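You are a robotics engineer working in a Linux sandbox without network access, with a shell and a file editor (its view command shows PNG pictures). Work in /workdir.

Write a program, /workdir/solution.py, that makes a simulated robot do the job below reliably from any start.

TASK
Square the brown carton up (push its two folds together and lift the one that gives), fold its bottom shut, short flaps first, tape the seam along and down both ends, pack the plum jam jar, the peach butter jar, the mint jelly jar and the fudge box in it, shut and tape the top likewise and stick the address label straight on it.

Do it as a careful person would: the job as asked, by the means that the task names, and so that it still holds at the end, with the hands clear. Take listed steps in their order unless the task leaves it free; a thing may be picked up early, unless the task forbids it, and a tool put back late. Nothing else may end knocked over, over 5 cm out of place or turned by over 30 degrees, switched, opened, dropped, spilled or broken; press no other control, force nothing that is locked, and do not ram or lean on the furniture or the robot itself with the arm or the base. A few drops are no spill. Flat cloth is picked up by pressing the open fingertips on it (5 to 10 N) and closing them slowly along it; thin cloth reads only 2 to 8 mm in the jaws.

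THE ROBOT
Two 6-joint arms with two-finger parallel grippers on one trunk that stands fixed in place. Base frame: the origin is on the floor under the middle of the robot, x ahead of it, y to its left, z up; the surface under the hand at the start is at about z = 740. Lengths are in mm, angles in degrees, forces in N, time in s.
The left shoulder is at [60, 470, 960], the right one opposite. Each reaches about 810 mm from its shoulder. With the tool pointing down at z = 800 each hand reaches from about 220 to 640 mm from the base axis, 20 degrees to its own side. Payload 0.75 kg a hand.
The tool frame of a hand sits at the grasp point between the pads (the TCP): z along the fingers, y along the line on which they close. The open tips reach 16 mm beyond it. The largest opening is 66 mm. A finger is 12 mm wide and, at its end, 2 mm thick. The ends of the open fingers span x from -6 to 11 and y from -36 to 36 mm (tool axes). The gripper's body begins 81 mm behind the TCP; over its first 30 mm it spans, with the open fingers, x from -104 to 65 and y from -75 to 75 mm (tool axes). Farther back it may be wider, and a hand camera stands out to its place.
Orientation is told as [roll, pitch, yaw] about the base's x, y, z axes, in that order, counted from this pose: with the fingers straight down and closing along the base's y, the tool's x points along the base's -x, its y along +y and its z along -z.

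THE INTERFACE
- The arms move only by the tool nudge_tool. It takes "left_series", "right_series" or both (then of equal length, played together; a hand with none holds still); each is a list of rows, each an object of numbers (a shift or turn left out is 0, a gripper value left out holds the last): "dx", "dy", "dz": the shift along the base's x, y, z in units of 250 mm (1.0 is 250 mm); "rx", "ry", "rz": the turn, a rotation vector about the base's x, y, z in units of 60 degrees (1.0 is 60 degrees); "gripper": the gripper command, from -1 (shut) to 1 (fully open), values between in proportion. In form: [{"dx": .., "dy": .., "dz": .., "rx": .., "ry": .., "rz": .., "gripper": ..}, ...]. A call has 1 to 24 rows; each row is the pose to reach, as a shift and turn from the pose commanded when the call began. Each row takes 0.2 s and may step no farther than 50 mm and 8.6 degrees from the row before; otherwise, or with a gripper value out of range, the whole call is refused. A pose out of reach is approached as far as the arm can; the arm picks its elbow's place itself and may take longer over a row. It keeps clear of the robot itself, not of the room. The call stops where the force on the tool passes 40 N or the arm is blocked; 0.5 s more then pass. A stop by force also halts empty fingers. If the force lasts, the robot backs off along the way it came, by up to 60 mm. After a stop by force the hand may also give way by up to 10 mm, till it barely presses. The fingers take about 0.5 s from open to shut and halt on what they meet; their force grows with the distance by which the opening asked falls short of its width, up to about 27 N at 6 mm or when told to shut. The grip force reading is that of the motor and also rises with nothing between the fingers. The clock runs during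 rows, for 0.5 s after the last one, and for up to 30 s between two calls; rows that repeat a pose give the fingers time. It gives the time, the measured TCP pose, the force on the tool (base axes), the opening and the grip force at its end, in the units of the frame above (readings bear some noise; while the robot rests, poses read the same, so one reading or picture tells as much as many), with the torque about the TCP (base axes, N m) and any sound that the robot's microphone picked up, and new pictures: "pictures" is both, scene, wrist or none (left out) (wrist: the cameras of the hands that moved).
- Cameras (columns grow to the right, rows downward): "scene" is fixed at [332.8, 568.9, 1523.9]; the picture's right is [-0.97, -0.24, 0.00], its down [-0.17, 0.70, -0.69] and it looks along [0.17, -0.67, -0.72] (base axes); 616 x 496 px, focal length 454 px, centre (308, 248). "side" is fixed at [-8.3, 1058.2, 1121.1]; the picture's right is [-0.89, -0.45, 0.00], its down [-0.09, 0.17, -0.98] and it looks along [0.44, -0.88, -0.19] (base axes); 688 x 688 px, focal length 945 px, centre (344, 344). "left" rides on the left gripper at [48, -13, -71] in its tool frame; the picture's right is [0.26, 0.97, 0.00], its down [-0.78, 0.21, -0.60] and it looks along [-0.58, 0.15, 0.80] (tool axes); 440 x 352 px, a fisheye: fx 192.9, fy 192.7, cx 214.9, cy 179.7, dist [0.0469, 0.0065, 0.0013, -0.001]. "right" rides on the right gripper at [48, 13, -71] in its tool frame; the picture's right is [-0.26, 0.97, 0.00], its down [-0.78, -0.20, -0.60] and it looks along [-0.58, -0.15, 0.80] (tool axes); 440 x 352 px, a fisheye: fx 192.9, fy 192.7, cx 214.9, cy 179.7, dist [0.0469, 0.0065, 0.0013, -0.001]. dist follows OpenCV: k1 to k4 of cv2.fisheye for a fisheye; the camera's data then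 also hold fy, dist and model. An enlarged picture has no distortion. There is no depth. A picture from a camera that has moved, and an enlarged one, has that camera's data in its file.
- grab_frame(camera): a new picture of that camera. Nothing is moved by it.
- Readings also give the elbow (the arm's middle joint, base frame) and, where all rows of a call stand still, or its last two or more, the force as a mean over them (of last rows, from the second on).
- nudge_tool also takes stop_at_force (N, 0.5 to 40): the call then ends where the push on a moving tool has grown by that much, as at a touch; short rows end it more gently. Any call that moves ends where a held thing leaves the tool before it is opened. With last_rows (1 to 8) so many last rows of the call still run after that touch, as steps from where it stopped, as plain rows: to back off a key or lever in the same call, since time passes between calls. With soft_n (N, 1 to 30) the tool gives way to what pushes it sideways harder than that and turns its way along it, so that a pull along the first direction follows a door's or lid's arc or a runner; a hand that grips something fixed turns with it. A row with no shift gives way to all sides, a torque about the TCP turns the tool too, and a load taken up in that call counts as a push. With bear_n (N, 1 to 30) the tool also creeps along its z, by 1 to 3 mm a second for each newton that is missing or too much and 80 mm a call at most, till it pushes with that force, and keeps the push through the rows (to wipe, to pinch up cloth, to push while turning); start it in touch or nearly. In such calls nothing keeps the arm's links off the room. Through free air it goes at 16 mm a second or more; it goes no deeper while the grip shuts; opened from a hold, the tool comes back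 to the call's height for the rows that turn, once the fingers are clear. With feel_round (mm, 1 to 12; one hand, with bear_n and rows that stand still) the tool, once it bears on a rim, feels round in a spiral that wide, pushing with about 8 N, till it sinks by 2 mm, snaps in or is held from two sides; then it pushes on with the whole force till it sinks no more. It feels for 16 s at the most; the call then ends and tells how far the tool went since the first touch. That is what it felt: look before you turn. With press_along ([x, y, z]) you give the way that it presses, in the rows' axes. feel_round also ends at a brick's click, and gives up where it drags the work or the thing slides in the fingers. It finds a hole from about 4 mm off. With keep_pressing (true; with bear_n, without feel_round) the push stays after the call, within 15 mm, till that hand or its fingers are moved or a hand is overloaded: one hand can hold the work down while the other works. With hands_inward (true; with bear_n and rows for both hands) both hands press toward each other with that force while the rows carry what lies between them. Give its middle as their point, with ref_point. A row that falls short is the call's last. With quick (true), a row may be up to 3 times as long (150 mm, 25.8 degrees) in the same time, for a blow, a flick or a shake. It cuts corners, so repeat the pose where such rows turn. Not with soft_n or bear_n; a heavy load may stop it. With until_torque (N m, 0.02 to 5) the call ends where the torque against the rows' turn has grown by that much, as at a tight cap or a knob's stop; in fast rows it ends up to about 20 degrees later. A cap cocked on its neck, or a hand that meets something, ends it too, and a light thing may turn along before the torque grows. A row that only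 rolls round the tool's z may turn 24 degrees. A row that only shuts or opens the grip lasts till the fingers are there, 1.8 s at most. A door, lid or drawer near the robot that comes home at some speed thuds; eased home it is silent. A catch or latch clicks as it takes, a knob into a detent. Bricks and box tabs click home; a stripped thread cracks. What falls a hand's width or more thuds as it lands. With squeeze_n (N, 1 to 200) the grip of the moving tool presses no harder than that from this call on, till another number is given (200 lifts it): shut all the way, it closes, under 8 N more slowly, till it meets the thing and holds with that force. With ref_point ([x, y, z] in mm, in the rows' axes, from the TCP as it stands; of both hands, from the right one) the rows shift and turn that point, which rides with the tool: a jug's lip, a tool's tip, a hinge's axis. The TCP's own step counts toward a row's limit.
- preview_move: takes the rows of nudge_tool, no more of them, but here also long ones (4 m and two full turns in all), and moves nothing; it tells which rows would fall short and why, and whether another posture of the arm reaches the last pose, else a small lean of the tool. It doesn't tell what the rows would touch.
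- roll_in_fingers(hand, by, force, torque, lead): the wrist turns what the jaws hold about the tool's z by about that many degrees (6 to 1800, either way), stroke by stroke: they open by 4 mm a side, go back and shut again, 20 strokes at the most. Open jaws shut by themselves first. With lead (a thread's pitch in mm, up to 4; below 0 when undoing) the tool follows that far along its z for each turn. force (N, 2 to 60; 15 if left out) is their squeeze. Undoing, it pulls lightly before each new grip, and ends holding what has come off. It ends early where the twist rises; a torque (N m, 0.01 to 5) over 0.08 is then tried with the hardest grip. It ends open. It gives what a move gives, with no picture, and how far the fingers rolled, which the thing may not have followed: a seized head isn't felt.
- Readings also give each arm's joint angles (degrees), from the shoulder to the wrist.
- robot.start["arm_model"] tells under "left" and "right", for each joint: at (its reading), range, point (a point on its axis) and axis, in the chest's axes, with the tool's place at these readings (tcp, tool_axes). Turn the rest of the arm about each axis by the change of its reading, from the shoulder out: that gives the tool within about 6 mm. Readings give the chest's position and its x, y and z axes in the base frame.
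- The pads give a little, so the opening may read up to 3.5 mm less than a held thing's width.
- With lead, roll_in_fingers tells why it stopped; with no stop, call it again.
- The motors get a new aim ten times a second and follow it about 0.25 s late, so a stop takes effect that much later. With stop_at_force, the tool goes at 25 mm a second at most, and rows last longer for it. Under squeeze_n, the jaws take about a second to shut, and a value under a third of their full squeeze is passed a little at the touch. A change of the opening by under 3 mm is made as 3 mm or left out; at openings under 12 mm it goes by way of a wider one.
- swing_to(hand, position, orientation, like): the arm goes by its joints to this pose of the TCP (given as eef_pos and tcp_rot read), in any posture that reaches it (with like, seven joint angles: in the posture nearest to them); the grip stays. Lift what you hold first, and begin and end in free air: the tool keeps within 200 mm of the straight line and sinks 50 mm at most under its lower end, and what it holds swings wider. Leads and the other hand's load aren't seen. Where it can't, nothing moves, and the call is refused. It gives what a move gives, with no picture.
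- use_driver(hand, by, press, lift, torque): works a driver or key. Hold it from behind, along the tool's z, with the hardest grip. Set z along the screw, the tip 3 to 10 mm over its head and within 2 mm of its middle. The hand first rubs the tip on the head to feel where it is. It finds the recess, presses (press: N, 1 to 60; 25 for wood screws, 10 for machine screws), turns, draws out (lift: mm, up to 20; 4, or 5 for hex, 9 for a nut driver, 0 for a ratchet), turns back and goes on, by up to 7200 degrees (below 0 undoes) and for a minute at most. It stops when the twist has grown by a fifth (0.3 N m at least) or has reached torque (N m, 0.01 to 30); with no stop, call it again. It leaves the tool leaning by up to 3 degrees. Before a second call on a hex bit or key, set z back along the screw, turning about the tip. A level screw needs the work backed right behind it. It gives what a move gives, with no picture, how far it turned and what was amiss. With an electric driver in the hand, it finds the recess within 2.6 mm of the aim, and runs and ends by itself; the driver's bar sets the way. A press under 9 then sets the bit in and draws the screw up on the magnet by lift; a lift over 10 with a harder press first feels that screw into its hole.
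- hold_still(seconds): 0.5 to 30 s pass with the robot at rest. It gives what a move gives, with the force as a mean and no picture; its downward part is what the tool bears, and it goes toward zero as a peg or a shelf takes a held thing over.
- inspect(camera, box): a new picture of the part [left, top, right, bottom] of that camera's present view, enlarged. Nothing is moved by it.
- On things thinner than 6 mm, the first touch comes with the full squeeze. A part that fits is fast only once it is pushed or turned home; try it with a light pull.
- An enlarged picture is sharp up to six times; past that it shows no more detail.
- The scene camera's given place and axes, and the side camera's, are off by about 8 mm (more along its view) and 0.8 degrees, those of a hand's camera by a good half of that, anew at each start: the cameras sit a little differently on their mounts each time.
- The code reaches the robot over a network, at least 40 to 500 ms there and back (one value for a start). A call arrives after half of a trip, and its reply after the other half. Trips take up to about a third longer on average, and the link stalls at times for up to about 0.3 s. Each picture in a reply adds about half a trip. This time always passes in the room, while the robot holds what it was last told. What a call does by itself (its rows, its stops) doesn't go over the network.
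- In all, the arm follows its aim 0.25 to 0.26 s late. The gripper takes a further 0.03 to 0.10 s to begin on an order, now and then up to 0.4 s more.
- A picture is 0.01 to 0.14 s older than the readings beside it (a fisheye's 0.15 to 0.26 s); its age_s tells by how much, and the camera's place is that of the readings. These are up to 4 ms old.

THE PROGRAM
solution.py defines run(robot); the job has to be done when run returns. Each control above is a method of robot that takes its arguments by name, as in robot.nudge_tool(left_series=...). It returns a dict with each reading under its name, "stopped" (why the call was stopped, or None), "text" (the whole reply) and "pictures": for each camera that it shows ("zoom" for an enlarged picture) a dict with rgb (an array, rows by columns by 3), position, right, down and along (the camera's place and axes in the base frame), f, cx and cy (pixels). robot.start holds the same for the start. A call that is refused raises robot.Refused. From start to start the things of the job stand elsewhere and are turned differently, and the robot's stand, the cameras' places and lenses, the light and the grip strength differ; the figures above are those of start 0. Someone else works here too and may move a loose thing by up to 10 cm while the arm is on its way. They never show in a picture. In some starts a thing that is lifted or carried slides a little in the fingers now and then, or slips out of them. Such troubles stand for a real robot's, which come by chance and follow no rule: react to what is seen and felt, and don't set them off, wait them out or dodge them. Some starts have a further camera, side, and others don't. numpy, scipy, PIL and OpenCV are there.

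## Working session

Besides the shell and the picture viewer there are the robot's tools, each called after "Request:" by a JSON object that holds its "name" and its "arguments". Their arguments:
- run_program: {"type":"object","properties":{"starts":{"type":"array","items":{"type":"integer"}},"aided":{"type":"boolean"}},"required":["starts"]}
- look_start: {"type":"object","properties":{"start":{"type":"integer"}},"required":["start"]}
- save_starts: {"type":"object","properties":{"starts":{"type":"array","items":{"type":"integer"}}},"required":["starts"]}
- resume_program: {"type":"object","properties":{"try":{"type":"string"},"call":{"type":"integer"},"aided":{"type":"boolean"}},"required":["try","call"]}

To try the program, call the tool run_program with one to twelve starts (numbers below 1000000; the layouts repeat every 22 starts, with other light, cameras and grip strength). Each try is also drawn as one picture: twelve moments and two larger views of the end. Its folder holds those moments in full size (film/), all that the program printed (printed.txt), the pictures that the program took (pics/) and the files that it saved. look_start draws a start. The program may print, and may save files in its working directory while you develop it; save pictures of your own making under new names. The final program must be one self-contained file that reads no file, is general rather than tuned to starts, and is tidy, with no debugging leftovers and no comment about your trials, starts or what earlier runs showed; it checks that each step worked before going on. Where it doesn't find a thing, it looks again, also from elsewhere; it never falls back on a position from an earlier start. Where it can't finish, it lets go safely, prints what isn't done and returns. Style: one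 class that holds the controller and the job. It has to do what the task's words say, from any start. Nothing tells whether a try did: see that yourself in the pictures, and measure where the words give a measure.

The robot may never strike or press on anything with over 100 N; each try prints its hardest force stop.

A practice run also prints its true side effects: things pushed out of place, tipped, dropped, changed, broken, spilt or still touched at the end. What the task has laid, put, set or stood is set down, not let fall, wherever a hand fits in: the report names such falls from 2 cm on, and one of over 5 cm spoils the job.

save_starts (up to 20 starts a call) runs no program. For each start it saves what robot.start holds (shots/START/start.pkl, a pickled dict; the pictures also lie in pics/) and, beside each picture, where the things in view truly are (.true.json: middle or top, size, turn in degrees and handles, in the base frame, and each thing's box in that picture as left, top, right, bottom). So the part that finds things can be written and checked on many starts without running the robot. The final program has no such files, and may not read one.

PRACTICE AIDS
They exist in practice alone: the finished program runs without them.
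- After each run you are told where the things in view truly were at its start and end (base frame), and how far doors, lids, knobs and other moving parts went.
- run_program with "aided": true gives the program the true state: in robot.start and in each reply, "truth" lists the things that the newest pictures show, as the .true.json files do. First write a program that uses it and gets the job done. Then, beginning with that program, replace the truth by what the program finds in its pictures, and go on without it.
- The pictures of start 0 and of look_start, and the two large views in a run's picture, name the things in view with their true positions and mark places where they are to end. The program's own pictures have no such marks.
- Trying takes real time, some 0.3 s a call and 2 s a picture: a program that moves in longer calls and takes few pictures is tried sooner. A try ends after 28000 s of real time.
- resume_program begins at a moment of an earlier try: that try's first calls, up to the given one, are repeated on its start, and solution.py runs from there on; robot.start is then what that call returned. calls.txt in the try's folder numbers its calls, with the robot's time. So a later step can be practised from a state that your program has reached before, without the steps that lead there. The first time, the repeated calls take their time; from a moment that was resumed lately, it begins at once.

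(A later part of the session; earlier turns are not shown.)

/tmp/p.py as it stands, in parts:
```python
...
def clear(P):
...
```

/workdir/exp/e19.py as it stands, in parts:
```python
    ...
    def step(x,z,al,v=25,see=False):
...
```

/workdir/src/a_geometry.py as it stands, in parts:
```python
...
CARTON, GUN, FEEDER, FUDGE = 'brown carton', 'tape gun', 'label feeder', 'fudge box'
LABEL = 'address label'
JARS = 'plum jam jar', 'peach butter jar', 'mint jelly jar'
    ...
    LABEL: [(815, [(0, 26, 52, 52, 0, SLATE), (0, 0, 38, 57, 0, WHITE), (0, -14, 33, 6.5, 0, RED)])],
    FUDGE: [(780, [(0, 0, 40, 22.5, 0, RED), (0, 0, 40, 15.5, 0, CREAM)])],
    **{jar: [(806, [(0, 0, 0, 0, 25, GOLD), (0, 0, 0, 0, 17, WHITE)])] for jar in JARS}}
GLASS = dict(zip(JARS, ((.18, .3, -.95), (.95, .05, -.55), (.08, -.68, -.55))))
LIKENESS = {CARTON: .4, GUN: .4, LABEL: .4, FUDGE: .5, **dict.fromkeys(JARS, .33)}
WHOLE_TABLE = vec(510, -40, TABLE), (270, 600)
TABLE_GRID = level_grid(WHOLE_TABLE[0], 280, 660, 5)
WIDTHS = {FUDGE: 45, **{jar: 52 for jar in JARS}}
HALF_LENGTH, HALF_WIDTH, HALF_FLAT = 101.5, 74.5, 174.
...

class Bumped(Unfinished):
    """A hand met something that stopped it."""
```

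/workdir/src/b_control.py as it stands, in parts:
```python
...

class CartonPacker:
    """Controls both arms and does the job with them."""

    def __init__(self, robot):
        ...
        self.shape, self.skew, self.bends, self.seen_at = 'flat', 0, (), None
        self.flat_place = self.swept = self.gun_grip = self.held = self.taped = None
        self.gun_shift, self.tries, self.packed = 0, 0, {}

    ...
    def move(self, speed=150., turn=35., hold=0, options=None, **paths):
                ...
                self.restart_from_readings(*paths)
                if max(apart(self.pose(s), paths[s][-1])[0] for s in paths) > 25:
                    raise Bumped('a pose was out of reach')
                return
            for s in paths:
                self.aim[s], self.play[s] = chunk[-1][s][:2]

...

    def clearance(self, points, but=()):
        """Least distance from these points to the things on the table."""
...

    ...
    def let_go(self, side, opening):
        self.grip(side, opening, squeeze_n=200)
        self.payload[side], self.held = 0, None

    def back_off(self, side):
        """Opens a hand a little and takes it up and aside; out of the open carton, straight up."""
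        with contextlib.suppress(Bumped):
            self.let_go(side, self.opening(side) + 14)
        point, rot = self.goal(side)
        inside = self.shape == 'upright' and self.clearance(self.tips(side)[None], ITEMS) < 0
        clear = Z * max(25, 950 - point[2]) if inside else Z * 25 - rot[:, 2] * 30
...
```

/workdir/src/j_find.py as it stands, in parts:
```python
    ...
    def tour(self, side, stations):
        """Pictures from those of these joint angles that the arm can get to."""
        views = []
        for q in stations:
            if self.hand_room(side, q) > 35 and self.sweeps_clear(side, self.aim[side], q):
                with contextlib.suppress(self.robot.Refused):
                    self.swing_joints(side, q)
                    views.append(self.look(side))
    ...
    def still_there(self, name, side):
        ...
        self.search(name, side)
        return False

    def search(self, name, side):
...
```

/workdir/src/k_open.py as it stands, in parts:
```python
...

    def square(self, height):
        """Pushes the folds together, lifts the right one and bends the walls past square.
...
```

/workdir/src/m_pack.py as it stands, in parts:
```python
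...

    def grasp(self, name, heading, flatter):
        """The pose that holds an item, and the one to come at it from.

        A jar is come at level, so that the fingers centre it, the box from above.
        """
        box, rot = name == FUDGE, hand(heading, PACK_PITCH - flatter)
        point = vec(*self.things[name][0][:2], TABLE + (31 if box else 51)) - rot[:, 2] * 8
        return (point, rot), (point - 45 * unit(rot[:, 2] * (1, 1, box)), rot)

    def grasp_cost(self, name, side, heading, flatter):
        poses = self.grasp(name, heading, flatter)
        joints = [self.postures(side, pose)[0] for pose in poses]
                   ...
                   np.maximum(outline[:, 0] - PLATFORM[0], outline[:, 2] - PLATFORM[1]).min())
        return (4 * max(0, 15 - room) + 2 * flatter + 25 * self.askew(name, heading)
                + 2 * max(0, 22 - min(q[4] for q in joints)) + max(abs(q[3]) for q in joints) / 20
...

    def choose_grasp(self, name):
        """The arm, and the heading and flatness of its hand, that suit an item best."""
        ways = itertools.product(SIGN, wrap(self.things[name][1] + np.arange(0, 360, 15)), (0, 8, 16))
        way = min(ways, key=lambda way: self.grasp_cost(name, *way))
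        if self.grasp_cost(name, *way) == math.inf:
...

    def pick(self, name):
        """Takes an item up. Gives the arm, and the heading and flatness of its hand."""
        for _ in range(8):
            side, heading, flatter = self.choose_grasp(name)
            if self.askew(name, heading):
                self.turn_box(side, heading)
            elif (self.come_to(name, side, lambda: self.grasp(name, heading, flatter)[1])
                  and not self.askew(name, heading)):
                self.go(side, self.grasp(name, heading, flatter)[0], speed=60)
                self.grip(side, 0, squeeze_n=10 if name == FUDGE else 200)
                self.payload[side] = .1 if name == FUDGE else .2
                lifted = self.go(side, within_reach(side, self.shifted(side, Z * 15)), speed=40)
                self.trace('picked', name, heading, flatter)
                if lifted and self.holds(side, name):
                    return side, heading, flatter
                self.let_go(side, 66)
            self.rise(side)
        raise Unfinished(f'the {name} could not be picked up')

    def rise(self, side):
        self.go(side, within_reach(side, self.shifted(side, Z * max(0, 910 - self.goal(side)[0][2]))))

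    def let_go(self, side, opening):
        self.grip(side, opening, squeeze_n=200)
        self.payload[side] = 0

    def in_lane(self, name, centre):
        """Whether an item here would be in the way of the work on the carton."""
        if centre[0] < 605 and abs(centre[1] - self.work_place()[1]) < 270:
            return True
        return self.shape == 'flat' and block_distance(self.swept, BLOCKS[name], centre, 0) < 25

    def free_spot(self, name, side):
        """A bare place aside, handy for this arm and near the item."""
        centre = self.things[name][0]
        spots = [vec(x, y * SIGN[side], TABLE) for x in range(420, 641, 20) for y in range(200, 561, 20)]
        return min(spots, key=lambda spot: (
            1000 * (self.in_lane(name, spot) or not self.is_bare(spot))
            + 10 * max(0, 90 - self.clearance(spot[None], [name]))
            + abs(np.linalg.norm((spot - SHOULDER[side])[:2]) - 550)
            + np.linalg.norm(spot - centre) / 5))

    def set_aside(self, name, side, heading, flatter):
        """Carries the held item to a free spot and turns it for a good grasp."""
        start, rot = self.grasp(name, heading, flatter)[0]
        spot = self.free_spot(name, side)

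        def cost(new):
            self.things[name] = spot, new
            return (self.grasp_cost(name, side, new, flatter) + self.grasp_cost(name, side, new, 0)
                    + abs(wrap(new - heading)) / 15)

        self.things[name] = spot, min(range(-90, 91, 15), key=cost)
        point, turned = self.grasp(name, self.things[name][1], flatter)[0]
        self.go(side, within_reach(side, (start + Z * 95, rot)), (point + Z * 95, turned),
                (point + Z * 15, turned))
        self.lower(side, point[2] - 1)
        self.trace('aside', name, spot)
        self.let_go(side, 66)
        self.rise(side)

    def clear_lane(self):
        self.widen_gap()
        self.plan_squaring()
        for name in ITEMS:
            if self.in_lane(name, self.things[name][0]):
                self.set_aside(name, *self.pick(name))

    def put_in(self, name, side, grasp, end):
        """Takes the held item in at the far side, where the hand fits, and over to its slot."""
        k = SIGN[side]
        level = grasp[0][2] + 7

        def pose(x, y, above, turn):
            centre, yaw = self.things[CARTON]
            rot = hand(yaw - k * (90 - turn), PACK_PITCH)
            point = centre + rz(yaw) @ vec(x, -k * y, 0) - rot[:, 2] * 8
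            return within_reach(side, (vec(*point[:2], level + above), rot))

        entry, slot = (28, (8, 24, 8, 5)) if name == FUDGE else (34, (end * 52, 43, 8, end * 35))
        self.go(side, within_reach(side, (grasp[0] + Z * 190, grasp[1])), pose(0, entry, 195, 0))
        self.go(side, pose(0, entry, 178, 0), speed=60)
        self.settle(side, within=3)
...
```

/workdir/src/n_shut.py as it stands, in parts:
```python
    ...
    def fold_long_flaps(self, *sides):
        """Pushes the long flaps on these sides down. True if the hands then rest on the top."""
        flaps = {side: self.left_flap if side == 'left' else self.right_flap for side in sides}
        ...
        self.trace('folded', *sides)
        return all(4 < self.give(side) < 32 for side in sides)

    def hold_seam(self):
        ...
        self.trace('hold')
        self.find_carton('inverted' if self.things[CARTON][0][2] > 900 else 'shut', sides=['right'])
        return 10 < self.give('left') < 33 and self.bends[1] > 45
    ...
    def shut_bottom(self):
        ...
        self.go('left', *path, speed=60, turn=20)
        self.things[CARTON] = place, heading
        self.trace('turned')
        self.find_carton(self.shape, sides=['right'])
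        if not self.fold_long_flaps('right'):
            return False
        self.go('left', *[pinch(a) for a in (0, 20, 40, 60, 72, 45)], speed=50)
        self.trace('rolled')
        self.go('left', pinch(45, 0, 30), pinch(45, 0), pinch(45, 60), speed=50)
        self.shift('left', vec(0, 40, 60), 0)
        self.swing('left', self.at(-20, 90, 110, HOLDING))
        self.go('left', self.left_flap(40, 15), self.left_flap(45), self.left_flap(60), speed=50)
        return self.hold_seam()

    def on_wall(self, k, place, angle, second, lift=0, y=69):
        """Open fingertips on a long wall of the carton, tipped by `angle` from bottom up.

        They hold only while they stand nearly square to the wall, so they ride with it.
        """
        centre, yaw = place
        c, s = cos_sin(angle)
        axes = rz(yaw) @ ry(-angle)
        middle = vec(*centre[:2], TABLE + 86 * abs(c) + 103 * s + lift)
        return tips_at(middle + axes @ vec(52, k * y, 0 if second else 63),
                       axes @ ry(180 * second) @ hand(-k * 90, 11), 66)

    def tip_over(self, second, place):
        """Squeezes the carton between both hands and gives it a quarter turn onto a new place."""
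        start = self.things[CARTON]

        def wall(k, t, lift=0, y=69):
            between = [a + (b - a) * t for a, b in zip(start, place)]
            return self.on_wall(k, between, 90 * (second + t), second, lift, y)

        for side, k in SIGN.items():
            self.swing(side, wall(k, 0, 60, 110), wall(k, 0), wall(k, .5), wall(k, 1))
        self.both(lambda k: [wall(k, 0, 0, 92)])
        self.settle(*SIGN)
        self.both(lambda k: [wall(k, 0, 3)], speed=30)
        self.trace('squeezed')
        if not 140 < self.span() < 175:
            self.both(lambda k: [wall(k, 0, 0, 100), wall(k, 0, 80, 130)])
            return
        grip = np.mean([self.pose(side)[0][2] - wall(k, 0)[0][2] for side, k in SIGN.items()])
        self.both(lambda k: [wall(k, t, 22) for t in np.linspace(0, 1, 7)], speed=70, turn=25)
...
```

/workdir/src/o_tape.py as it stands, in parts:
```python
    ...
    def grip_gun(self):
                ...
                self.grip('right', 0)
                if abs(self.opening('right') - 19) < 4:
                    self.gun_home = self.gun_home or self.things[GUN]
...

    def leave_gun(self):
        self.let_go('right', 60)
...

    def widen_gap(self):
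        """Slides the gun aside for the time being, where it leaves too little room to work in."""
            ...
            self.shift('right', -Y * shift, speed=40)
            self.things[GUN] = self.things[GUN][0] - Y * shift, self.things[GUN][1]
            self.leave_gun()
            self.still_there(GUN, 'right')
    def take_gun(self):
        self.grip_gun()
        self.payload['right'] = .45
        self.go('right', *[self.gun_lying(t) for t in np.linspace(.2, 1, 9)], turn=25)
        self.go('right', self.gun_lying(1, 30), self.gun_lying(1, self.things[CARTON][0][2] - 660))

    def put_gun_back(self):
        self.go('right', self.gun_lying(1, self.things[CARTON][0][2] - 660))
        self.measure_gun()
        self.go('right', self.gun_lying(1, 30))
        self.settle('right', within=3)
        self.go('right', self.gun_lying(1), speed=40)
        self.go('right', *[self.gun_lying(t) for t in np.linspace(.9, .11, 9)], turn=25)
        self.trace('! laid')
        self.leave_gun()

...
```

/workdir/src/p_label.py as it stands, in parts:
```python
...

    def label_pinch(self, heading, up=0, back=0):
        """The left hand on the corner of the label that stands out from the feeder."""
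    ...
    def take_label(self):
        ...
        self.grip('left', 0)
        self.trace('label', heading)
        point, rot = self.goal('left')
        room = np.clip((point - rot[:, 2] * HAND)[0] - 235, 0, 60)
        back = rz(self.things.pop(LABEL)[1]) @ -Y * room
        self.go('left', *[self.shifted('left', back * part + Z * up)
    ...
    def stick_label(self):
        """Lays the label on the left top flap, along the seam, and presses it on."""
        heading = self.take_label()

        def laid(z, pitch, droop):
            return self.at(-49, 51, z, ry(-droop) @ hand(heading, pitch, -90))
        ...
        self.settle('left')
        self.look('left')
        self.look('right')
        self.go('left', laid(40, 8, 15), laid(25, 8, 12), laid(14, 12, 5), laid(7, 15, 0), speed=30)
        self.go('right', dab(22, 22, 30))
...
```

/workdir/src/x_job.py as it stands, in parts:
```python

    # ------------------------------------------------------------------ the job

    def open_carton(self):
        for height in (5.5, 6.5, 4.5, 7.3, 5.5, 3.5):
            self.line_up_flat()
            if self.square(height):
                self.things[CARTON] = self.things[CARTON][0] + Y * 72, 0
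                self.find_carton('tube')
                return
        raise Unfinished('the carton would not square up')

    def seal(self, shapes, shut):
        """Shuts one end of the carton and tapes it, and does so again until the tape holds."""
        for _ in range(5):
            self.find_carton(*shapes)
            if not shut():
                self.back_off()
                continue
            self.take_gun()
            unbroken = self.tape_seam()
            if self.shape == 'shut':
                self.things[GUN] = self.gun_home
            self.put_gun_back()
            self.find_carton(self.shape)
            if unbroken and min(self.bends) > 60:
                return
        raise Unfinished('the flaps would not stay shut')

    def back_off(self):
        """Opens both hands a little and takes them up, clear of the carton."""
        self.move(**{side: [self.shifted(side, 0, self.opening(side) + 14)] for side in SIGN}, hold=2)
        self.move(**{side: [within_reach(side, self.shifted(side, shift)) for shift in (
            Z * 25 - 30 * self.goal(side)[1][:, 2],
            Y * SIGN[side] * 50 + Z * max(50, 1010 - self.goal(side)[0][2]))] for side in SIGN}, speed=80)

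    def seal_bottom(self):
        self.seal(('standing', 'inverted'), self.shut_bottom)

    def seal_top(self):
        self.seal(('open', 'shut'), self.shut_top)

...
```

```bash
cd /workdir; cat > tools/sub.py <<'E'
def _p(f): return '/workdir/'+(f if '/' in f else 'src/'+f)
def sub(f,a,b):
    s=open(_p(f)).read()
    if a not in s: return print('NOT FOUND',f,repr(a[:70]))
    open(_p(f),'w').write(s.replace(a,b))
def cut(f,a,b,new):
    s=open(_p(f)).read(); i=s.find(a); j=s.find(b,i+1) if b else len(s)
    if i<0 or j<0:
        open('/tmp/lost.txt','a').write(new); return print('NOT FOUND (kept in /tmp/lost.txt)',f,repr(a[:50]),i,j)
    open(_p(f),'w').write(s[:i]+new+s[j:])
def add(f,new): open(_p(f),'a').write(new)
E
cat > /tmp/ed.py <<'E'
exec(open('/workdir/tools/sub.py').read())
import glob
cut('a_geometry.py','class Bumped(','','''class Mishap(Unfinished):
    """Something went wrong that another try may mend."""


''')
sub('b_control.py','class CartonPacker:','''def expect(condition, trouble):
    if not condition:
        raise Mishap(trouble)


class CartonPacker:''')
sub('b_control.py','''                if max(apart(self.pose(s), paths[s][-1])[0] for s in paths) > 25:
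                    raise Bumped('a pose was out of reach')
                return
''','''                return expect(all(apart(self.pose(s), paths[s][-1])[0] < 25 for s in paths),
                              'a pose was out of reach')
''')
sub('b_control.py','''        with contextlib.suppress(Bumped):
            self.let_go(''','''        with contextlib.suppress(Bumped):
            self.go(side, self.pose(side))
            self.let_go(''')
sub('b_control.py',"self.gun_shift, self.tries, self.packed = 0, 0, {}","self.gun_shift, self.tries, self.packed, self.way_back = 0, 0, {}, []")
sub('b_control.py',"self.flat_place = self.swept = self.gun_grip","self.floor, self.views = {1: 0, -1: 0}, []\n        self.flat_place = self.swept = self.gun_grip")
sub('b_control.py',"self.payload[side], self.held = 0, None","self.payload[side] = 0")
sub('b_control.py','''    def back_off(self, side):''','''    def over_carton(self, side):
        tips = vec(*self.tips(side)[:2], TABLE)[None]
        return block_distance(tips, BLOCKS[self.shape], *self.things[CARTON]) < 0

    def back_off(self, side):''')
sub('b_control.py',"self.clearance(self.tips(side)[None], ITEMS) < 0","self.over_carton(side)")
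sub('j_find.py','''        views = []
        for turn in (0, 20, -20):
            self.watch(sides, turn)
            views += [self.look(side) for side in sides]
            _, x, purity, shape = max((self.fit_carton(views, shape) + (shape,) for shape in shapes),''','''        self.views = []
        for turn in (0, 20, -20):
            self.watch(sides, turn)
            self.views += [self.look(side) for side in sides]
            _, x, purity, shape = max((self.fit_carton(self.views, shape) + (shape,) for shape in shapes),''')

cut('k_open.py','    def square(','','''    def fold(self, k, inward, z, lean=None):
        return self.at(*self.on_fold(k, inward, z + self.floor[k], lean), 66)

    def over_fold(self, inward, z, lean, depth=14):
        """The right fingers against their fold, with the tips some way below it."""
        c, s = cos_sin(FINGER_TAPER - lean)
        return within_reach('right', self.fold(-1, inward - depth * s, z - depth * c, lean))

    def raised(self, k, angle, z=8, off=0):
        """A hand at its fold when the short walls have risen by this angle."""
        c, s = cos_sin(angle)
        if k > 0:
            return self.fold(k, 6 + z * c / s - off, z, max(13, angle - 39))
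        return self.over_fold(9 + 145 * (1 - c) - off, 4 + 145 * s,
                              np.interp(angle, (38, 56, 90), (6, -3, -10)), np.clip(angle - 32, 6, 14))

    def feel_floor(self, *sides):
        """Touches the table beside the flat carton's folds, to know its height for each hand."""
        self.floor = {1: 0, -1: 0}
        self.move(**{s: [self.fold(SIGN[s], 0, 130), self.fold(SIGN[s], -15, 16)] for s in sides})
        self.settle(*sides)
        self.move(**{s: [self.fold(SIGN[s], -15, -5)] for s in sides}, speed=30)
        self.floor.update({SIGN[s]: self.pose(s)[0][2] - self.fold(SIGN[s], 0, 0)[0][2] for s in sides})
        self.trace('floor', vec(*self.floor.values()))

    def break_flat(self, height):
        """Pushes the folds together and lifts the right one. False if the walls stay flat.

        They give only when the fingertips meet the folds at their very hinges: the left one on
        the table, the right one about `height` over it.
        """
        def pushing(k, inward, lift=0):
            return self.fold(k, inward, .3 if k > 0 else height + lift)

        self.feel_floor(*SIGN)
        self.both(lambda k: [self.fold(k, -17, 12), pushing(k, -9)], speed=30)
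        self.settle(*SIGN, within=.6)
        self.both(lambda k: [pushing(k, -3)], speed=25)
        self.settle(*SIGN, within=.6)
        self.both(lambda k: [pushing(k, 0), pushing(k, 9, 4)], speed=25)
        flat = self.span()
        self.trace('flat', round(flat))
        if flat > 2 * HALF_FLAT - 5:
            self.both(lambda k: [pushing(k, 10, 28), pushing(k, 19, 28), pushing(k, 19, 68)], speed=20)
        self.trace('gave', round(flat - self.span()))
        if 3 < flat - self.span() < 21:
            return True
        self.both(lambda k: [pushing(k, 6, 3), pushing(k, -12, 3), self.fold(k, -12, 130)], speed=50)
        return False

    def take_folds(self, angle):
        """Brings the hands to the folds of a carton that stands partly open."""
        centre, yaw = self.things[CARTON]
        self.things[CARTON] = centre - rz(yaw) @ Y * 72, yaw
        self.feel_floor('left')
        point, rot, opening = self.raised(-1, angle, off=25)
        self.go('right', within_reach('right', (point + Z * 80, rot, opening)))
        self.both(lambda k: [self.raised(k, angle, .3, 20)], speed=50)
        self.settle(*SIGN, within=1)
        self.both(lambda k: [self.raised(k, angle, .3)], speed=25)

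    def bend_over(self, begun):
        """Raises the walls, slides the carton to the middle and bends them past square."""
        def bent(k, angle):
            c, s = cos_sin(angle)
            if k > 0:
                return self.fold(k, 6 + 200 * (1 - c), 6 + 200 * s, 51 + angle * .3)
            return self.over_fold(154 - min(angle, 10) / 2, 149, angle * .48 - 10)

        self.both(lambda k: [self.raised(k, max(angle, begun), .3) for angle in (38, 47, 56)], speed=50)
        self.both(lambda k: [self.raised(k, 62)])
        low, high = self.gap()
        middle = vec(455, np.clip(0, low + 145, high - 240), TABLE)
        self.things[CARTON] = middle - Y * 72, 0
        self.both(lambda k: [self.raised(k, 62)], speed=50, turn=15)
        self.both(lambda k: [self.raised(k, angle) for angle in (71, 80, 90)]
                  + [bent(k, angle) for angle in (4, 10, 20, 30, 40, 50)], speed=50)
        self.trace('bent')
        self.both(lambda k: [bent(k, angle) for angle in (40, 30, 20, 10, 0)], speed=60)
        self.move(left=[self.shifted('left', vec(0, 25, 10)), self.shifted('left', vec(0, 50, 170))],
                  right=[self.shifted('right', vec(0, -50, 0)), self.shifted('right', vec(0, -70, 70))],
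                  speed=80)
        self.shape, self.things[CARTON] = 'tube', (middle, 0)

    def square_up(self):
        self.find_carton('tube')
        if self.skew < 28:
            return True
        if self.skew < 78:
            self.take_folds(90 - self.skew)
            self.bend_over(90 - self.skew)
        else:
            self.line_up_flat()
            if self.break_flat((5.5, 6.5, 4.5, 7.3, 3.5)[self.tries % 5]):
                self.bend_over(30)
        return False

    def stand_up(self):
        """Takes the open carton by both short bottom flaps and stands it on its top end."""
        centre, yaw = self.find_carton('tube', 'inverted')
        if self.shape == 'inverted':
            return True
        middle = centre + rz(yaw) @ (rx(self.skew) @ Z * HALF_WIDTH + Z * 1.5)
        place = self.work_place() * (0, .5, 0) + X * 390

        def flap(k, t, height, back=0, *opening):
            axes = rz(yaw * (1 - t)) @ ry(90 * t)
            skewed = axes @ rx(self.skew * max(1 - 2 * t, 0))
            rot = axes @ hand(0, 17 + back / 9)
            point = middle + (place - middle) * min(1.5 * t, 1)
            point = vec(*point[:2], height) + axes @ Y * k * HALF_LENGTH + skewed @ vec(-85, 0, 30)
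            return (point - rot[:, 2] * back, rot) + opening

        for side, k in SIGN.items():
            self.swing(side, flap(k, 0, middle[2] + 80, 70), flap(k, 0, middle[2]), flap(k, 1, 878))
        self.both(lambda k: [flap(k, 0, middle[2], 60, 50)])
        self.settle(*SIGN)
        self.both(lambda k: [flap(k, 0, middle[2])], speed=70)
        self.both(lambda k: [flap(k, 0, middle[2], 0, 0)], hold=4)
        self.trace('pinched')
        expect(all(.8 < self.opening(side) < 8 for side in SIGN), 'a short flap was not gripped')
        self.both(lambda k: [flap(k, t, z) for t, z in ((.17, 860), (.45, 888), (.72, 895), (1, 878))],
                  speed=100)
        self.both(lambda k: [flap(k, 1, 858)], speed=40)
        self.trace('stood')
        self.both(lambda k: [flap(k, 1, 861, 0, 40)], hold=3)
        self.move(**{side: [self.shifted(side, Z * 10), within_reach(side, self.shifted(side, Z * 75))]
                     for side in SIGN})
        self.shape, self.things[CARTON] = 'inverted', (place, -90)
        return False

    def crease(self):
        """Bends both short bottom flaps right in and holds them there, so that they stay shut."""
        def straddle(k, out, z, lean, opening):
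            return self.at(-k * out, 7, z - 4, rz(90) @ rx(-k * lean) @ DOWN, opening)

        def push(k, angle, radius, lean, off=0):
            out, z = on_flap(HALF_LENGTH, angle, radius, off)
            c, s = cos_sin(lean)
            return straddle(k, out + 30 * c, z - 30 * s, lean, 60)

        # The light carton slides unless both flaps push back alike, or one hand holds it first.
        near, far = self.bends[2:]
        turns = [(1, -1)] if abs(near - far) < 25 else [(1,), (-1,)] if near > far else [(-1,), (1,)]
        self.both(lambda k: [push(k, 0, 120, 20, 30), push(k, 0, 50, 20, 25)])
        self.settle(*SIGN)
        for hands in turns:
            self.move(**{SIDE[k]: [push(k, *way) for way in (
                (0, 50, 20), (25, 50, 15), (50, 46, 10), (75, 42, 5), (100, 38, 5), (125, 35, 5))]
                for k in hands}, speed=60)
            self.trace('pushed')
            for opening in (30, 16, 8, 8):
                with contextlib.suppress(Slipped):
                    self.move(**{SIDE[k]: [straddle(k, 104 - opening / 2, -25, 5, opening)]
                                 for k in hands}, speed=30, hold=1)
        self.call(self.robot.hold_still, seconds=min(8 + 10 * self.tries, 30))
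        self.trace('creased')
        self.both(lambda k: [straddle(k, 85, -22, 5, 60), straddle(k, 85, 50, 10, 60),
                             straddle(k, 100, 110, 15, 60)], speed=60)

    def fold_short_flaps(self):
        self.find_carton('inverted')
        if min(self.bends[2:]) > 89 - 3 * self.tries:
            return True
        self.crease()
        return False
''')

sub('n_shut.py','''"""Pushes the long flaps on these sides down. True if the hands then rest on the top."""''','''"""Pushes the long flaps on these sides down, till the hands rest on the top."""''')
sub('n_shut.py',"return all(4 < self.give(side) < 32 for side in sides)","expect(all(4 < self.give(side) < 32 for side in sides), 'a long flap would not fold')")
cut('n_shut.py',"        self.find_carton('inverted' if",'    def on_wall(','''        self.find_carton(self.shape, sides=['right'])
        expect(10 < self.give('left') < 33 and self.bends[1] > 45, 'the long flaps were not held down')

    def shut_top(self):
        """Ends with the left hand across the seam, holding both long flaps."""
        if self.bends[0] < 25:
            self.hold_short_flaps()
            self.fold_long_flaps('left')
            self.shift('right', Z * 100)
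        else:
            self.fold_long_flaps('left')
        self.fold_long_flaps('right')
        self.hold_seam()

    def pinch(self, angle, back=0, *opening):
        """The left hand on the near end of the left long flap, which is bent by this angle."""
        x, y, z = Y * HALF_WIDTH + rx(angle) @ vec(-70 - back, 0, 48)
        return self.at(x, y, z, rx(angle) @ hand(0, 8), *opening)

    def turn_carton(self, heading):
        """Takes the carton by its left long flap to the work place. Gives the flap's angle."""
        (start, yaw), bend = self.things[CARTON], self.bends[0] * (self.bends[0] > 12)
        place, path = self.work_place() + Z * start[2], []
        for t in np.linspace(1, 0, 7):
            self.things[CARTON] = start + (place - start) * t, yaw + (heading - yaw) * t
            path.insert(0, self.pinch(bend))
        point, rot = self.pinch(bend, 70)
        self.swing('left', (point + Z * 40, rot), *path)
        self.go('left', self.pinch(bend, 50, 44 - bend / 4))
        self.settle('left')
        self.go('left', self.pinch(bend), speed=60)
        self.grip('left', 0)
        self.trace('pinched')
        expect(.8 < self.opening('left') < 8, 'the long flap was not gripped')
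        self.go('left', *path, speed=60, turn=20)
        self.things[CARTON] = place, heading
        self.trace('turned')
        return bend

    def leave_flap(self, angle):
        self.go('left', self.pinch(angle, 0, 30), self.pinch(angle), self.pinch(angle, 60), speed=50)
        self.shift('left', vec(0, 40, 60), 0)

    def shut_bottom(self):
        """Turns the carton by one long flap, folds the other, then that one, and holds both."""
        centre, yaw = self.things[CARTON]
        placed = math.dist(centre[:2], self.work_place()[:2]) < 30 and abs(yaw - SEAM) < 12
        if self.bends[0] > 62 or placed and min(self.bends[:2]) > 25:
            self.fold_long_flaps(*SIGN)
            return self.hold_seam()
        if self.tries and max(self.bends[:2]) < 25:
            if yaw > -75:
                self.leave_flap(self.turn_carton(-90))
                self.find_carton('inverted')
            self.crease()
            self.find_carton('inverted')
        bend = self.turn_carton(SEAM)
        self.find_carton('inverted', sides=['right'])
        self.fold_long_flaps('right')
        self.go('left', *[self.pinch(a) for a in (0, 20, 40, 60, 72) if a >= bend], self.pinch(45), speed=50)
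        self.trace('rolled')
        self.leave_flap(45)
        self.swing('left', self.at(-20, 90, 110, HOLDING))
        self.go('left', self.left_flap(40, 15), self.left_flap(45), self.left_flap(60), speed=50)
        return self.hold_seam()

''')
cut('n_shut.py','    def tip_over(','        def wall(k','''    def flip_place(self):
        """Where the hands have room to set the carton down the right way up."""
        def cost(place):
            hands = [hand_outline(side, self.on_wall(k, place, 180, 1, 0, 80), 66)
                     for side, k in SIGN.items()]
            return (3 * max(0, 12 - self.clearance(np.vstack(hands), [CARTON]))
                    + np.linalg.norm(place[0] - self.work_place()))

        return min(((self.work_place() + (x, y, 0), SEAM + 3) for x in (0, -10, -20)
                    for y in range(-25, 26, 5)), key=cost)

    def tip_over(self, before, after):
        """Squeezes the carton between both hands and gives it a quarter turn."""
        start, place, second = self.find_carton(before, after), self.flip_place(), before == 'lying'
        if self.shape == after:
            return True

''')
cut('n_shut.py',"        if not 140 < self.span()","        grip = np.mean","        expect(140 < self.span() < 175, 'the carton was not held between the hands')\n")
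cut('n_shut.py',"        self.things[CARTON] = place\n\n    def flip(","","        self.shape, self.things[CARTON] = after, place\n        return False\n")

cut('m_pack.py','    def clearance(','    def grasp_cost(','''    def grasp(self, name, heading, flatter):
        """The pose that holds an item, and the one to come at it from.

        A jar is come at level, so that the fingers centre it, the box from above.
        """
        box, rot = name == FUDGE, hand(heading, PACK_PITCH - flatter)
        point = (vec(*self.things[name][0][:2], TABLE + (31 if box else 51))
                 + rz(heading) @ X * 6 * box - rot[:, 2] * 8)
        return (point, rot), (point - 45 * unit(rot[:, 2] * (1, 1, box or flatter < 0)), rot)

''')
sub('m_pack.py',"4 * max(0, 15 - room) + 2 * flatter +","4 * max(0, 15 - room) + 2 * abs(flatter) +")
cut('m_pack.py','    def choose_grasp(','        way = min(ways','''    def jars_of(self, side):
        """The jars that an arm has packed, or that stand on its side for it to pack."""
        return {jar for jar in JARS if self.packed.get(jar) == side
                or self.things[jar][0][1] * SIGN[side] > 100 and jar not in self.packed}

    def choose_grasp(self, name):
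        """The arm, and the heading and flatness of its hand, that suit an item best."""
        sides = [side for side in SIGN if name == FUDGE or len(self.jars_of(side) - {name}) < 2]
        ways = itertools.product(sides, wrap(self.things[name][1] + np.arange(0, 360, 15)),
                                 (0, 8, 16, 28, -28))
''')
cut('m_pack.py','    def pick(','    def in_lane(','''    def pick(self, name):
        """Takes an item up. Gives the arm, and the heading and flatness of its hand."""
        for _ in range(6):
            side, heading, flatter = self.choose_grasp(name)
            if self.askew(name, heading):
                self.turn_box(side, heading)
            elif (self.come_to(name, side, lambda: self.grasp(name, heading, flatter)[1])
                  and not self.askew(name, heading)):
                break
            self.rise(side)
        else:
            raise Mishap(f'the {name} could not be got at')
        grasp = self.grasp(name, heading, flatter)[0]
        self.go(side, grasp, speed=60)
        self.grip(side, 0, squeeze_n=10 if name == FUDGE else 200)
        self.trace('picked', name, heading, flatter)
        expect(self.holds(side, name), f'the {name} was not gripped')
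        self.payload[side], self.held, self.way_back = .1 if name == FUDGE else .2, (name, side), [grasp]
        foot = vec(*self.things[name][0][:2], TABLE)
        aside = max([0 * X] + [rz(a) @ X * 10 for a in range(0, 360, 45)],
                    key=lambda shift: min(40, self.clearance((foot + shift)[None], [name])))
        self.carry(self.shifted(side, aside + Z * 15), speed=40)
        return side, heading, flatter

    def carry(self, *waypoints, speed=150):
        """Moves the held item on, noting the way back and checking that it is still held."""
        name, side = self.held
        for waypoint in waypoints:
            self.go(side, within_reach(side, waypoint), speed=speed)
            self.way_back.insert(0, self.goal(side))
            expect(self.holds(side, name), f'the {name} slipped')

    def carry_over(self, end, turn):
        """Lifts the held item and takes it level to a pose, turning by this angle on the way."""
        point, rot = self.goal(self.held[1])
        lifted = vec(*point[:2], end[0][2])
        self.carry((lifted, rot), ((lifted + end[0]) / 2, rz(turn / 2) @ rot), end)

    def set_down(self, point, opening):
        name, side = self.held
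        self.lower(side, point[2])
        self.trace('down')
        expect(self.holds(side, name) and math.dist(self.pose(side)[0], point) < 16,
               f'the {name} did not get to its place')
        self.let_go(side, opening)
        self.held = None

''')
cut('m_pack.py','    def set_aside(','','''    def set_aside(self, name, side, heading, flatter):
        """Carries the held item to a free spot and turns it for a good grasp."""
        old, spot = self.things[name], self.free_spot(name, side)

        def cost(new):
            self.things[name] = spot, new
            return (self.grasp_cost(name, side, new, flatter) + self.grasp_cost(name, side, new, 0)
                    + abs(new - heading) / 15)

        new = min(range(-90, 91, 15), key=cost)
        point, rot = self.grasp(name, new, flatter)[0]
        self.things[name] = old
        self.trace('! aside', name, spot)
        self.carry_over((point + Z * 95, rot), new - heading)
        self.carry((point + Z * 15, rot))
        self.set_down(point - Z, 66)
        self.things[name] = spot, new
        self.rise(side)

    def clear_lane(self):
        self.widen_gap()
        self.plan_squaring()
        for name in ITEMS:
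            if self.in_lane(name, self.things[name][0]):
                self.set_aside(name, *self.pick(name))
        return True

    def put_in(self, name, side, heading):
        """Takes the held item in at the far side, where the hand fits, and over to its slot."""
        (centre, yaw), k = self.things[CARTON], SIGN[side]
        level = self.way_back[-1][0][2] + 7

        def place(x, y):
            return centre + rz(yaw) @ vec(x, -k * y, 0)

        def pose(x, y, above, turn):
            rot = hand(yaw - k * (90 - turn), PACK_PITCH)
            return within_reach(side, (vec(*(place(x, y) - rot[:, 2] * 8)[:2], level + above), rot))

        jars = list(self.packed.values()).count(side)
        if name == FUDGE:
            entry, x, y, turn = 31, 6 * (jars == 1), 27, 0
        else:
            entry, x, y, turn = 37, 120 * jars - 60, 36, 90 * jars - 45
        self.carry_over(pose(0, entry, 200, 0), yaw - k * 90 - heading)
        self.carry(pose(0, entry, 178, 0), speed=60)
        self.settle(side, within=3)
        self.carry(pose(0, entry, 48, 0), speed=70)
        self.trace('in')
        self.carry(pose(x, y, 8, turn), speed=40)
        self.set_down(pose(x, y, -2, turn)[0], WIDTHS[name] + 8)
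        self.packed[name], self.things[name] = side, (place(x, y), yaw + 90)
        self.go(side, pose(x * .8, entry, 35, turn * .8), pose(0, entry, 55, 0), speed=50)
        self.go(side, pose(0, entry, 150, 0))
        self.shift(side, vec(-40, k * 170, 20), 66)

    def pack(self, name):
        if name not in self.packed:
            self.find_carton('upright')
            side, heading, flatter = self.pick(name)
            if flatter:
                self.set_aside(name, side, heading, flatter)
            else:
                self.put_in(name, side, heading)
        return name in self.packed

    def put_item_back(self):
        """After a mishap: takes the item back the way it came, unless it has left the fingers."""
        (name, side), self.held = self.held, None
        if self.holds(side, name):
            point, rot = self.way_back.pop()
            self.go(side, *self.way_back, (point + Z * 8, rot), speed=70)
            self.lower(side, point[2] - 1)
            self.let_go(side, 66)
        elif self.shape == 'upright' and self.over_carton(side):
            self.packed[name], self.things[name] = side, (self.tips(side), 0)
''')

cut('o_tape.py',"                if abs(self.opening('right') - 19) < 4:","    def leave_gun","""                if self.holds('right', GUN):
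                    return
                self.leave_gun()
        raise Mishap('the tape gun could not be gripped')

""")
sub('a_geometry.py',"WIDTHS = {FUDGE: 45,","WIDTHS = {GUN: 20, FUDGE: 45,")
sub('o_tape.py',"""            self.things[GUN] = self.things[GUN][0] - Y * shift, self.things[GUN][1]
""","""            self.shift_gun_place(-shift)
""")
sub('o_tape.py',"""    def widen_gap(self):""","""    def shift_gun_place(self, shift):
        self.things[GUN] = self.things[GUN][0] + Y * shift, self.things[GUN][1]
        self.gun_shift += shift

    def widen_gap(self):""")
sub('o_tape.py',"        self.payload['right'] = .45\n","        self.payload['right'], self.held = .45, (GUN, 'right')\n")
sub('o_tape.py',"""self.things[CARTON][0][2] - 660))

    def put_gun_back(self):
""","""self.things[CARTON][0][2] - 660))
        expect(self.holds('right', GUN), 'the tape gun slipped')

    def put_gun_back(self):
        if self.shape == 'upright':
            self.shift_gun_place(-self.gun_shift)
""")
sub('o_tape.py',"""        self.trace('! laid')
        self.leave_gun()""","""        self.held = None
        self.leave_gun()""")
add('o_tape.py','''
    def seal(self, shape, shut):
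        """Shuts the upper end of the carton and tapes it."""
        self.find_carton(shape)
        if self.taped == shape and min(self.bends[:2]) > 66:
            return True
        shut()
        self.take_gun()
        self.taped = shape if self.tape_seam() else None
        self.put_gun_back()
        return False
''')

cut('p_label.py','    def label_pinch(',"        self.trace('label'",'''    def label_pinch(self, heading, pitch, up=0, back=0):
        """The left hand on the corner of the label that stands out from the feeder."""
        centre, yaw = self.things[LABEL]
        axes = rz(yaw + 90)
        point = centre + axes @ (vec(-49, 22, up) - rz(heading) @ X * back)
        return tips_at(point, axes @ hand(heading, pitch, -90))

    def take_label(self):
        """Peels the label off the feeder. Gives the hand's heading against the label's length."""
        def cost(way):
            poses = [self.label_pinch(*way, 0, back) for back in (0, 30)]
            wrists = [point - rot[:, 2] * HAND for point, rot in poses]
            room = min(max(x - 205, z - 930) for x, _, z in wrists)
            return 4 * max(0, 20 - room) + abs(way[0] + 70) + 3 * way[1]

        self.search(LABEL, 'left')
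        heading, pitch = min(itertools.product(range(-90, -49, 10), (15, 25, 35)), key=cost)
        self.swing('left', self.label_pinch(heading, pitch, 110, 60), self.label_pinch(heading, pitch),
                   self.at(-49, 51, 20, hand(heading, 15, -90)))
        self.go('left', self.label_pinch(heading, pitch, 55, 35) + (24 if pitch < 20 else 30,))
        expect(self.still_there(LABEL, 'left'), 'the label had moved')
        self.go('left', self.label_pinch(heading, pitch, 0, 30))
        self.settle('left')
        self.go('left', self.label_pinch(heading, pitch), speed=30)
        self.grip('left', 0)
''')
sub('p_label.py',"self.trace('label', heading)","self.trace('label', heading, pitch)")
sub('p_label.py',"self.things.pop(LABEL)[1]","self.things[LABEL][1]")
sub('p_label.py','''        heading = self.take_label()

''','''        centre, yaw = self.find_carton('upright')
        fit, seen, turn = self.locate(STUCK, self.views, centre, (50, 60), yaw + np.arange(-110, -69, 10))
        self.trace('! stuck', round(fit, 2), rz(-yaw) @ (seen - centre), turn + 90 - yaw)
        if fit > LIKENESS[STUCK]:
            return True
        heading = self.take_label()

''')
sub('p_label.py',"""        self.look('left')
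        self.look('right')
""","")
add('p_label.py',"        return False\n")
sub('a_geometry.py',"LABEL = 'address label'","LABEL, STUCK = 'address label', 'label on the carton'")
sub('a_geometry.py',"    FUDGE: [(780,","    STUCK: [(841, [(0, 0, 42, 64, 0, BROWN), (0, 0, 38, 57, 0, WHITE), (0, -14, 33, 6.5, 0, RED)])],\n    FUDGE: [(780,")
sub('a_geometry.py',"LABEL: .4, FUDGE","LABEL: .33, STUCK: .45, FUDGE")

open('/workdir/src/x_job.py','w').write('''
    # ------------------------------------------------------------------ the job

    def recover(self):
        """After a mishap: puts down what is held and takes both hands clear."""
        if self.held and self.held[0] != GUN:
            with contextlib.suppress(Mishap):
                self.put_item_back()
        self.back_off('left')
        if self.held and self.holds('right', GUN):
            with contextlib.suppress(Mishap):
                self.rise('right', self.things[CARTON][0][2] + 280)
                self.go('right', self.roller_at(0, 120, 45), speed=80)
                self.put_gun_back()
        self.held = None
        self.back_off('right')

    def achieve(self, step, *arguments):
        """Repeats a step, which looks before it acts, until it finds its work done."""
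        trouble = 'it did not work out'
        for self.tries in range(7):
            try:
                if step(*arguments):
                    return
            except (Mishap, self.robot.Refused) as mishap:
                trouble = str(mishap)
                self.trace('! MISHAP', mishap)
                self.recover()
        raise Unfinished(trouble)

    def steps(self):
        return [('find the things', self.survey),
                ('clear the middle of the table', self.clear_lane),
                ('square the carton up', self.square_up),
                ('stand it bottom up', self.stand_up),
                ('fold the short bottom flaps', self.fold_short_flaps),
                ('shut and tape the bottom', self.seal, 'inverted', self.shut_bottom),
                ('tip the carton on its end', self.tip_over, 'inverted', 'lying'),
                ('turn it upright', self.tip_over, 'lying', 'upright'),
                *[(f'pack the {name}', self.pack, name) for name in ITEMS],
                ('shut and tape the top', self.seal, 'upright', self.shut_top),
                ('stick the label on', self.stick_label)]

    def do_job(self):
        steps = self.steps()
        try:
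            while steps:
                self.achieve(*steps[0][1:])
                del steps[0]
            print('The carton is packed, taped and labelled.')
        except Unfinished as trouble:
            self.recover()
            print(f'Stopped, as {trouble}. Not done:', '; '.join(step[0] for step in steps))
''')
for f in glob.glob('/workdir/src/*.py'):
    s=open(f).read(); open(f,'w').write(s.replace('Bumped','Mishap'))
E
python3 /tmp/ed.py; grep -n "'standing'\|'open'\|'shut'\|gun_home\|carton_solids\|BENDS" src/*.py; head -12 src/b_control.py
```

```text
class Slipped(Mishap):
    """A held thing left the fingers."""


def expect(condition, trouble):
    if not condition:
        raise Mishap(trouble)


class CartonPacker:
    """Controls both arms and does the job with them."""
```

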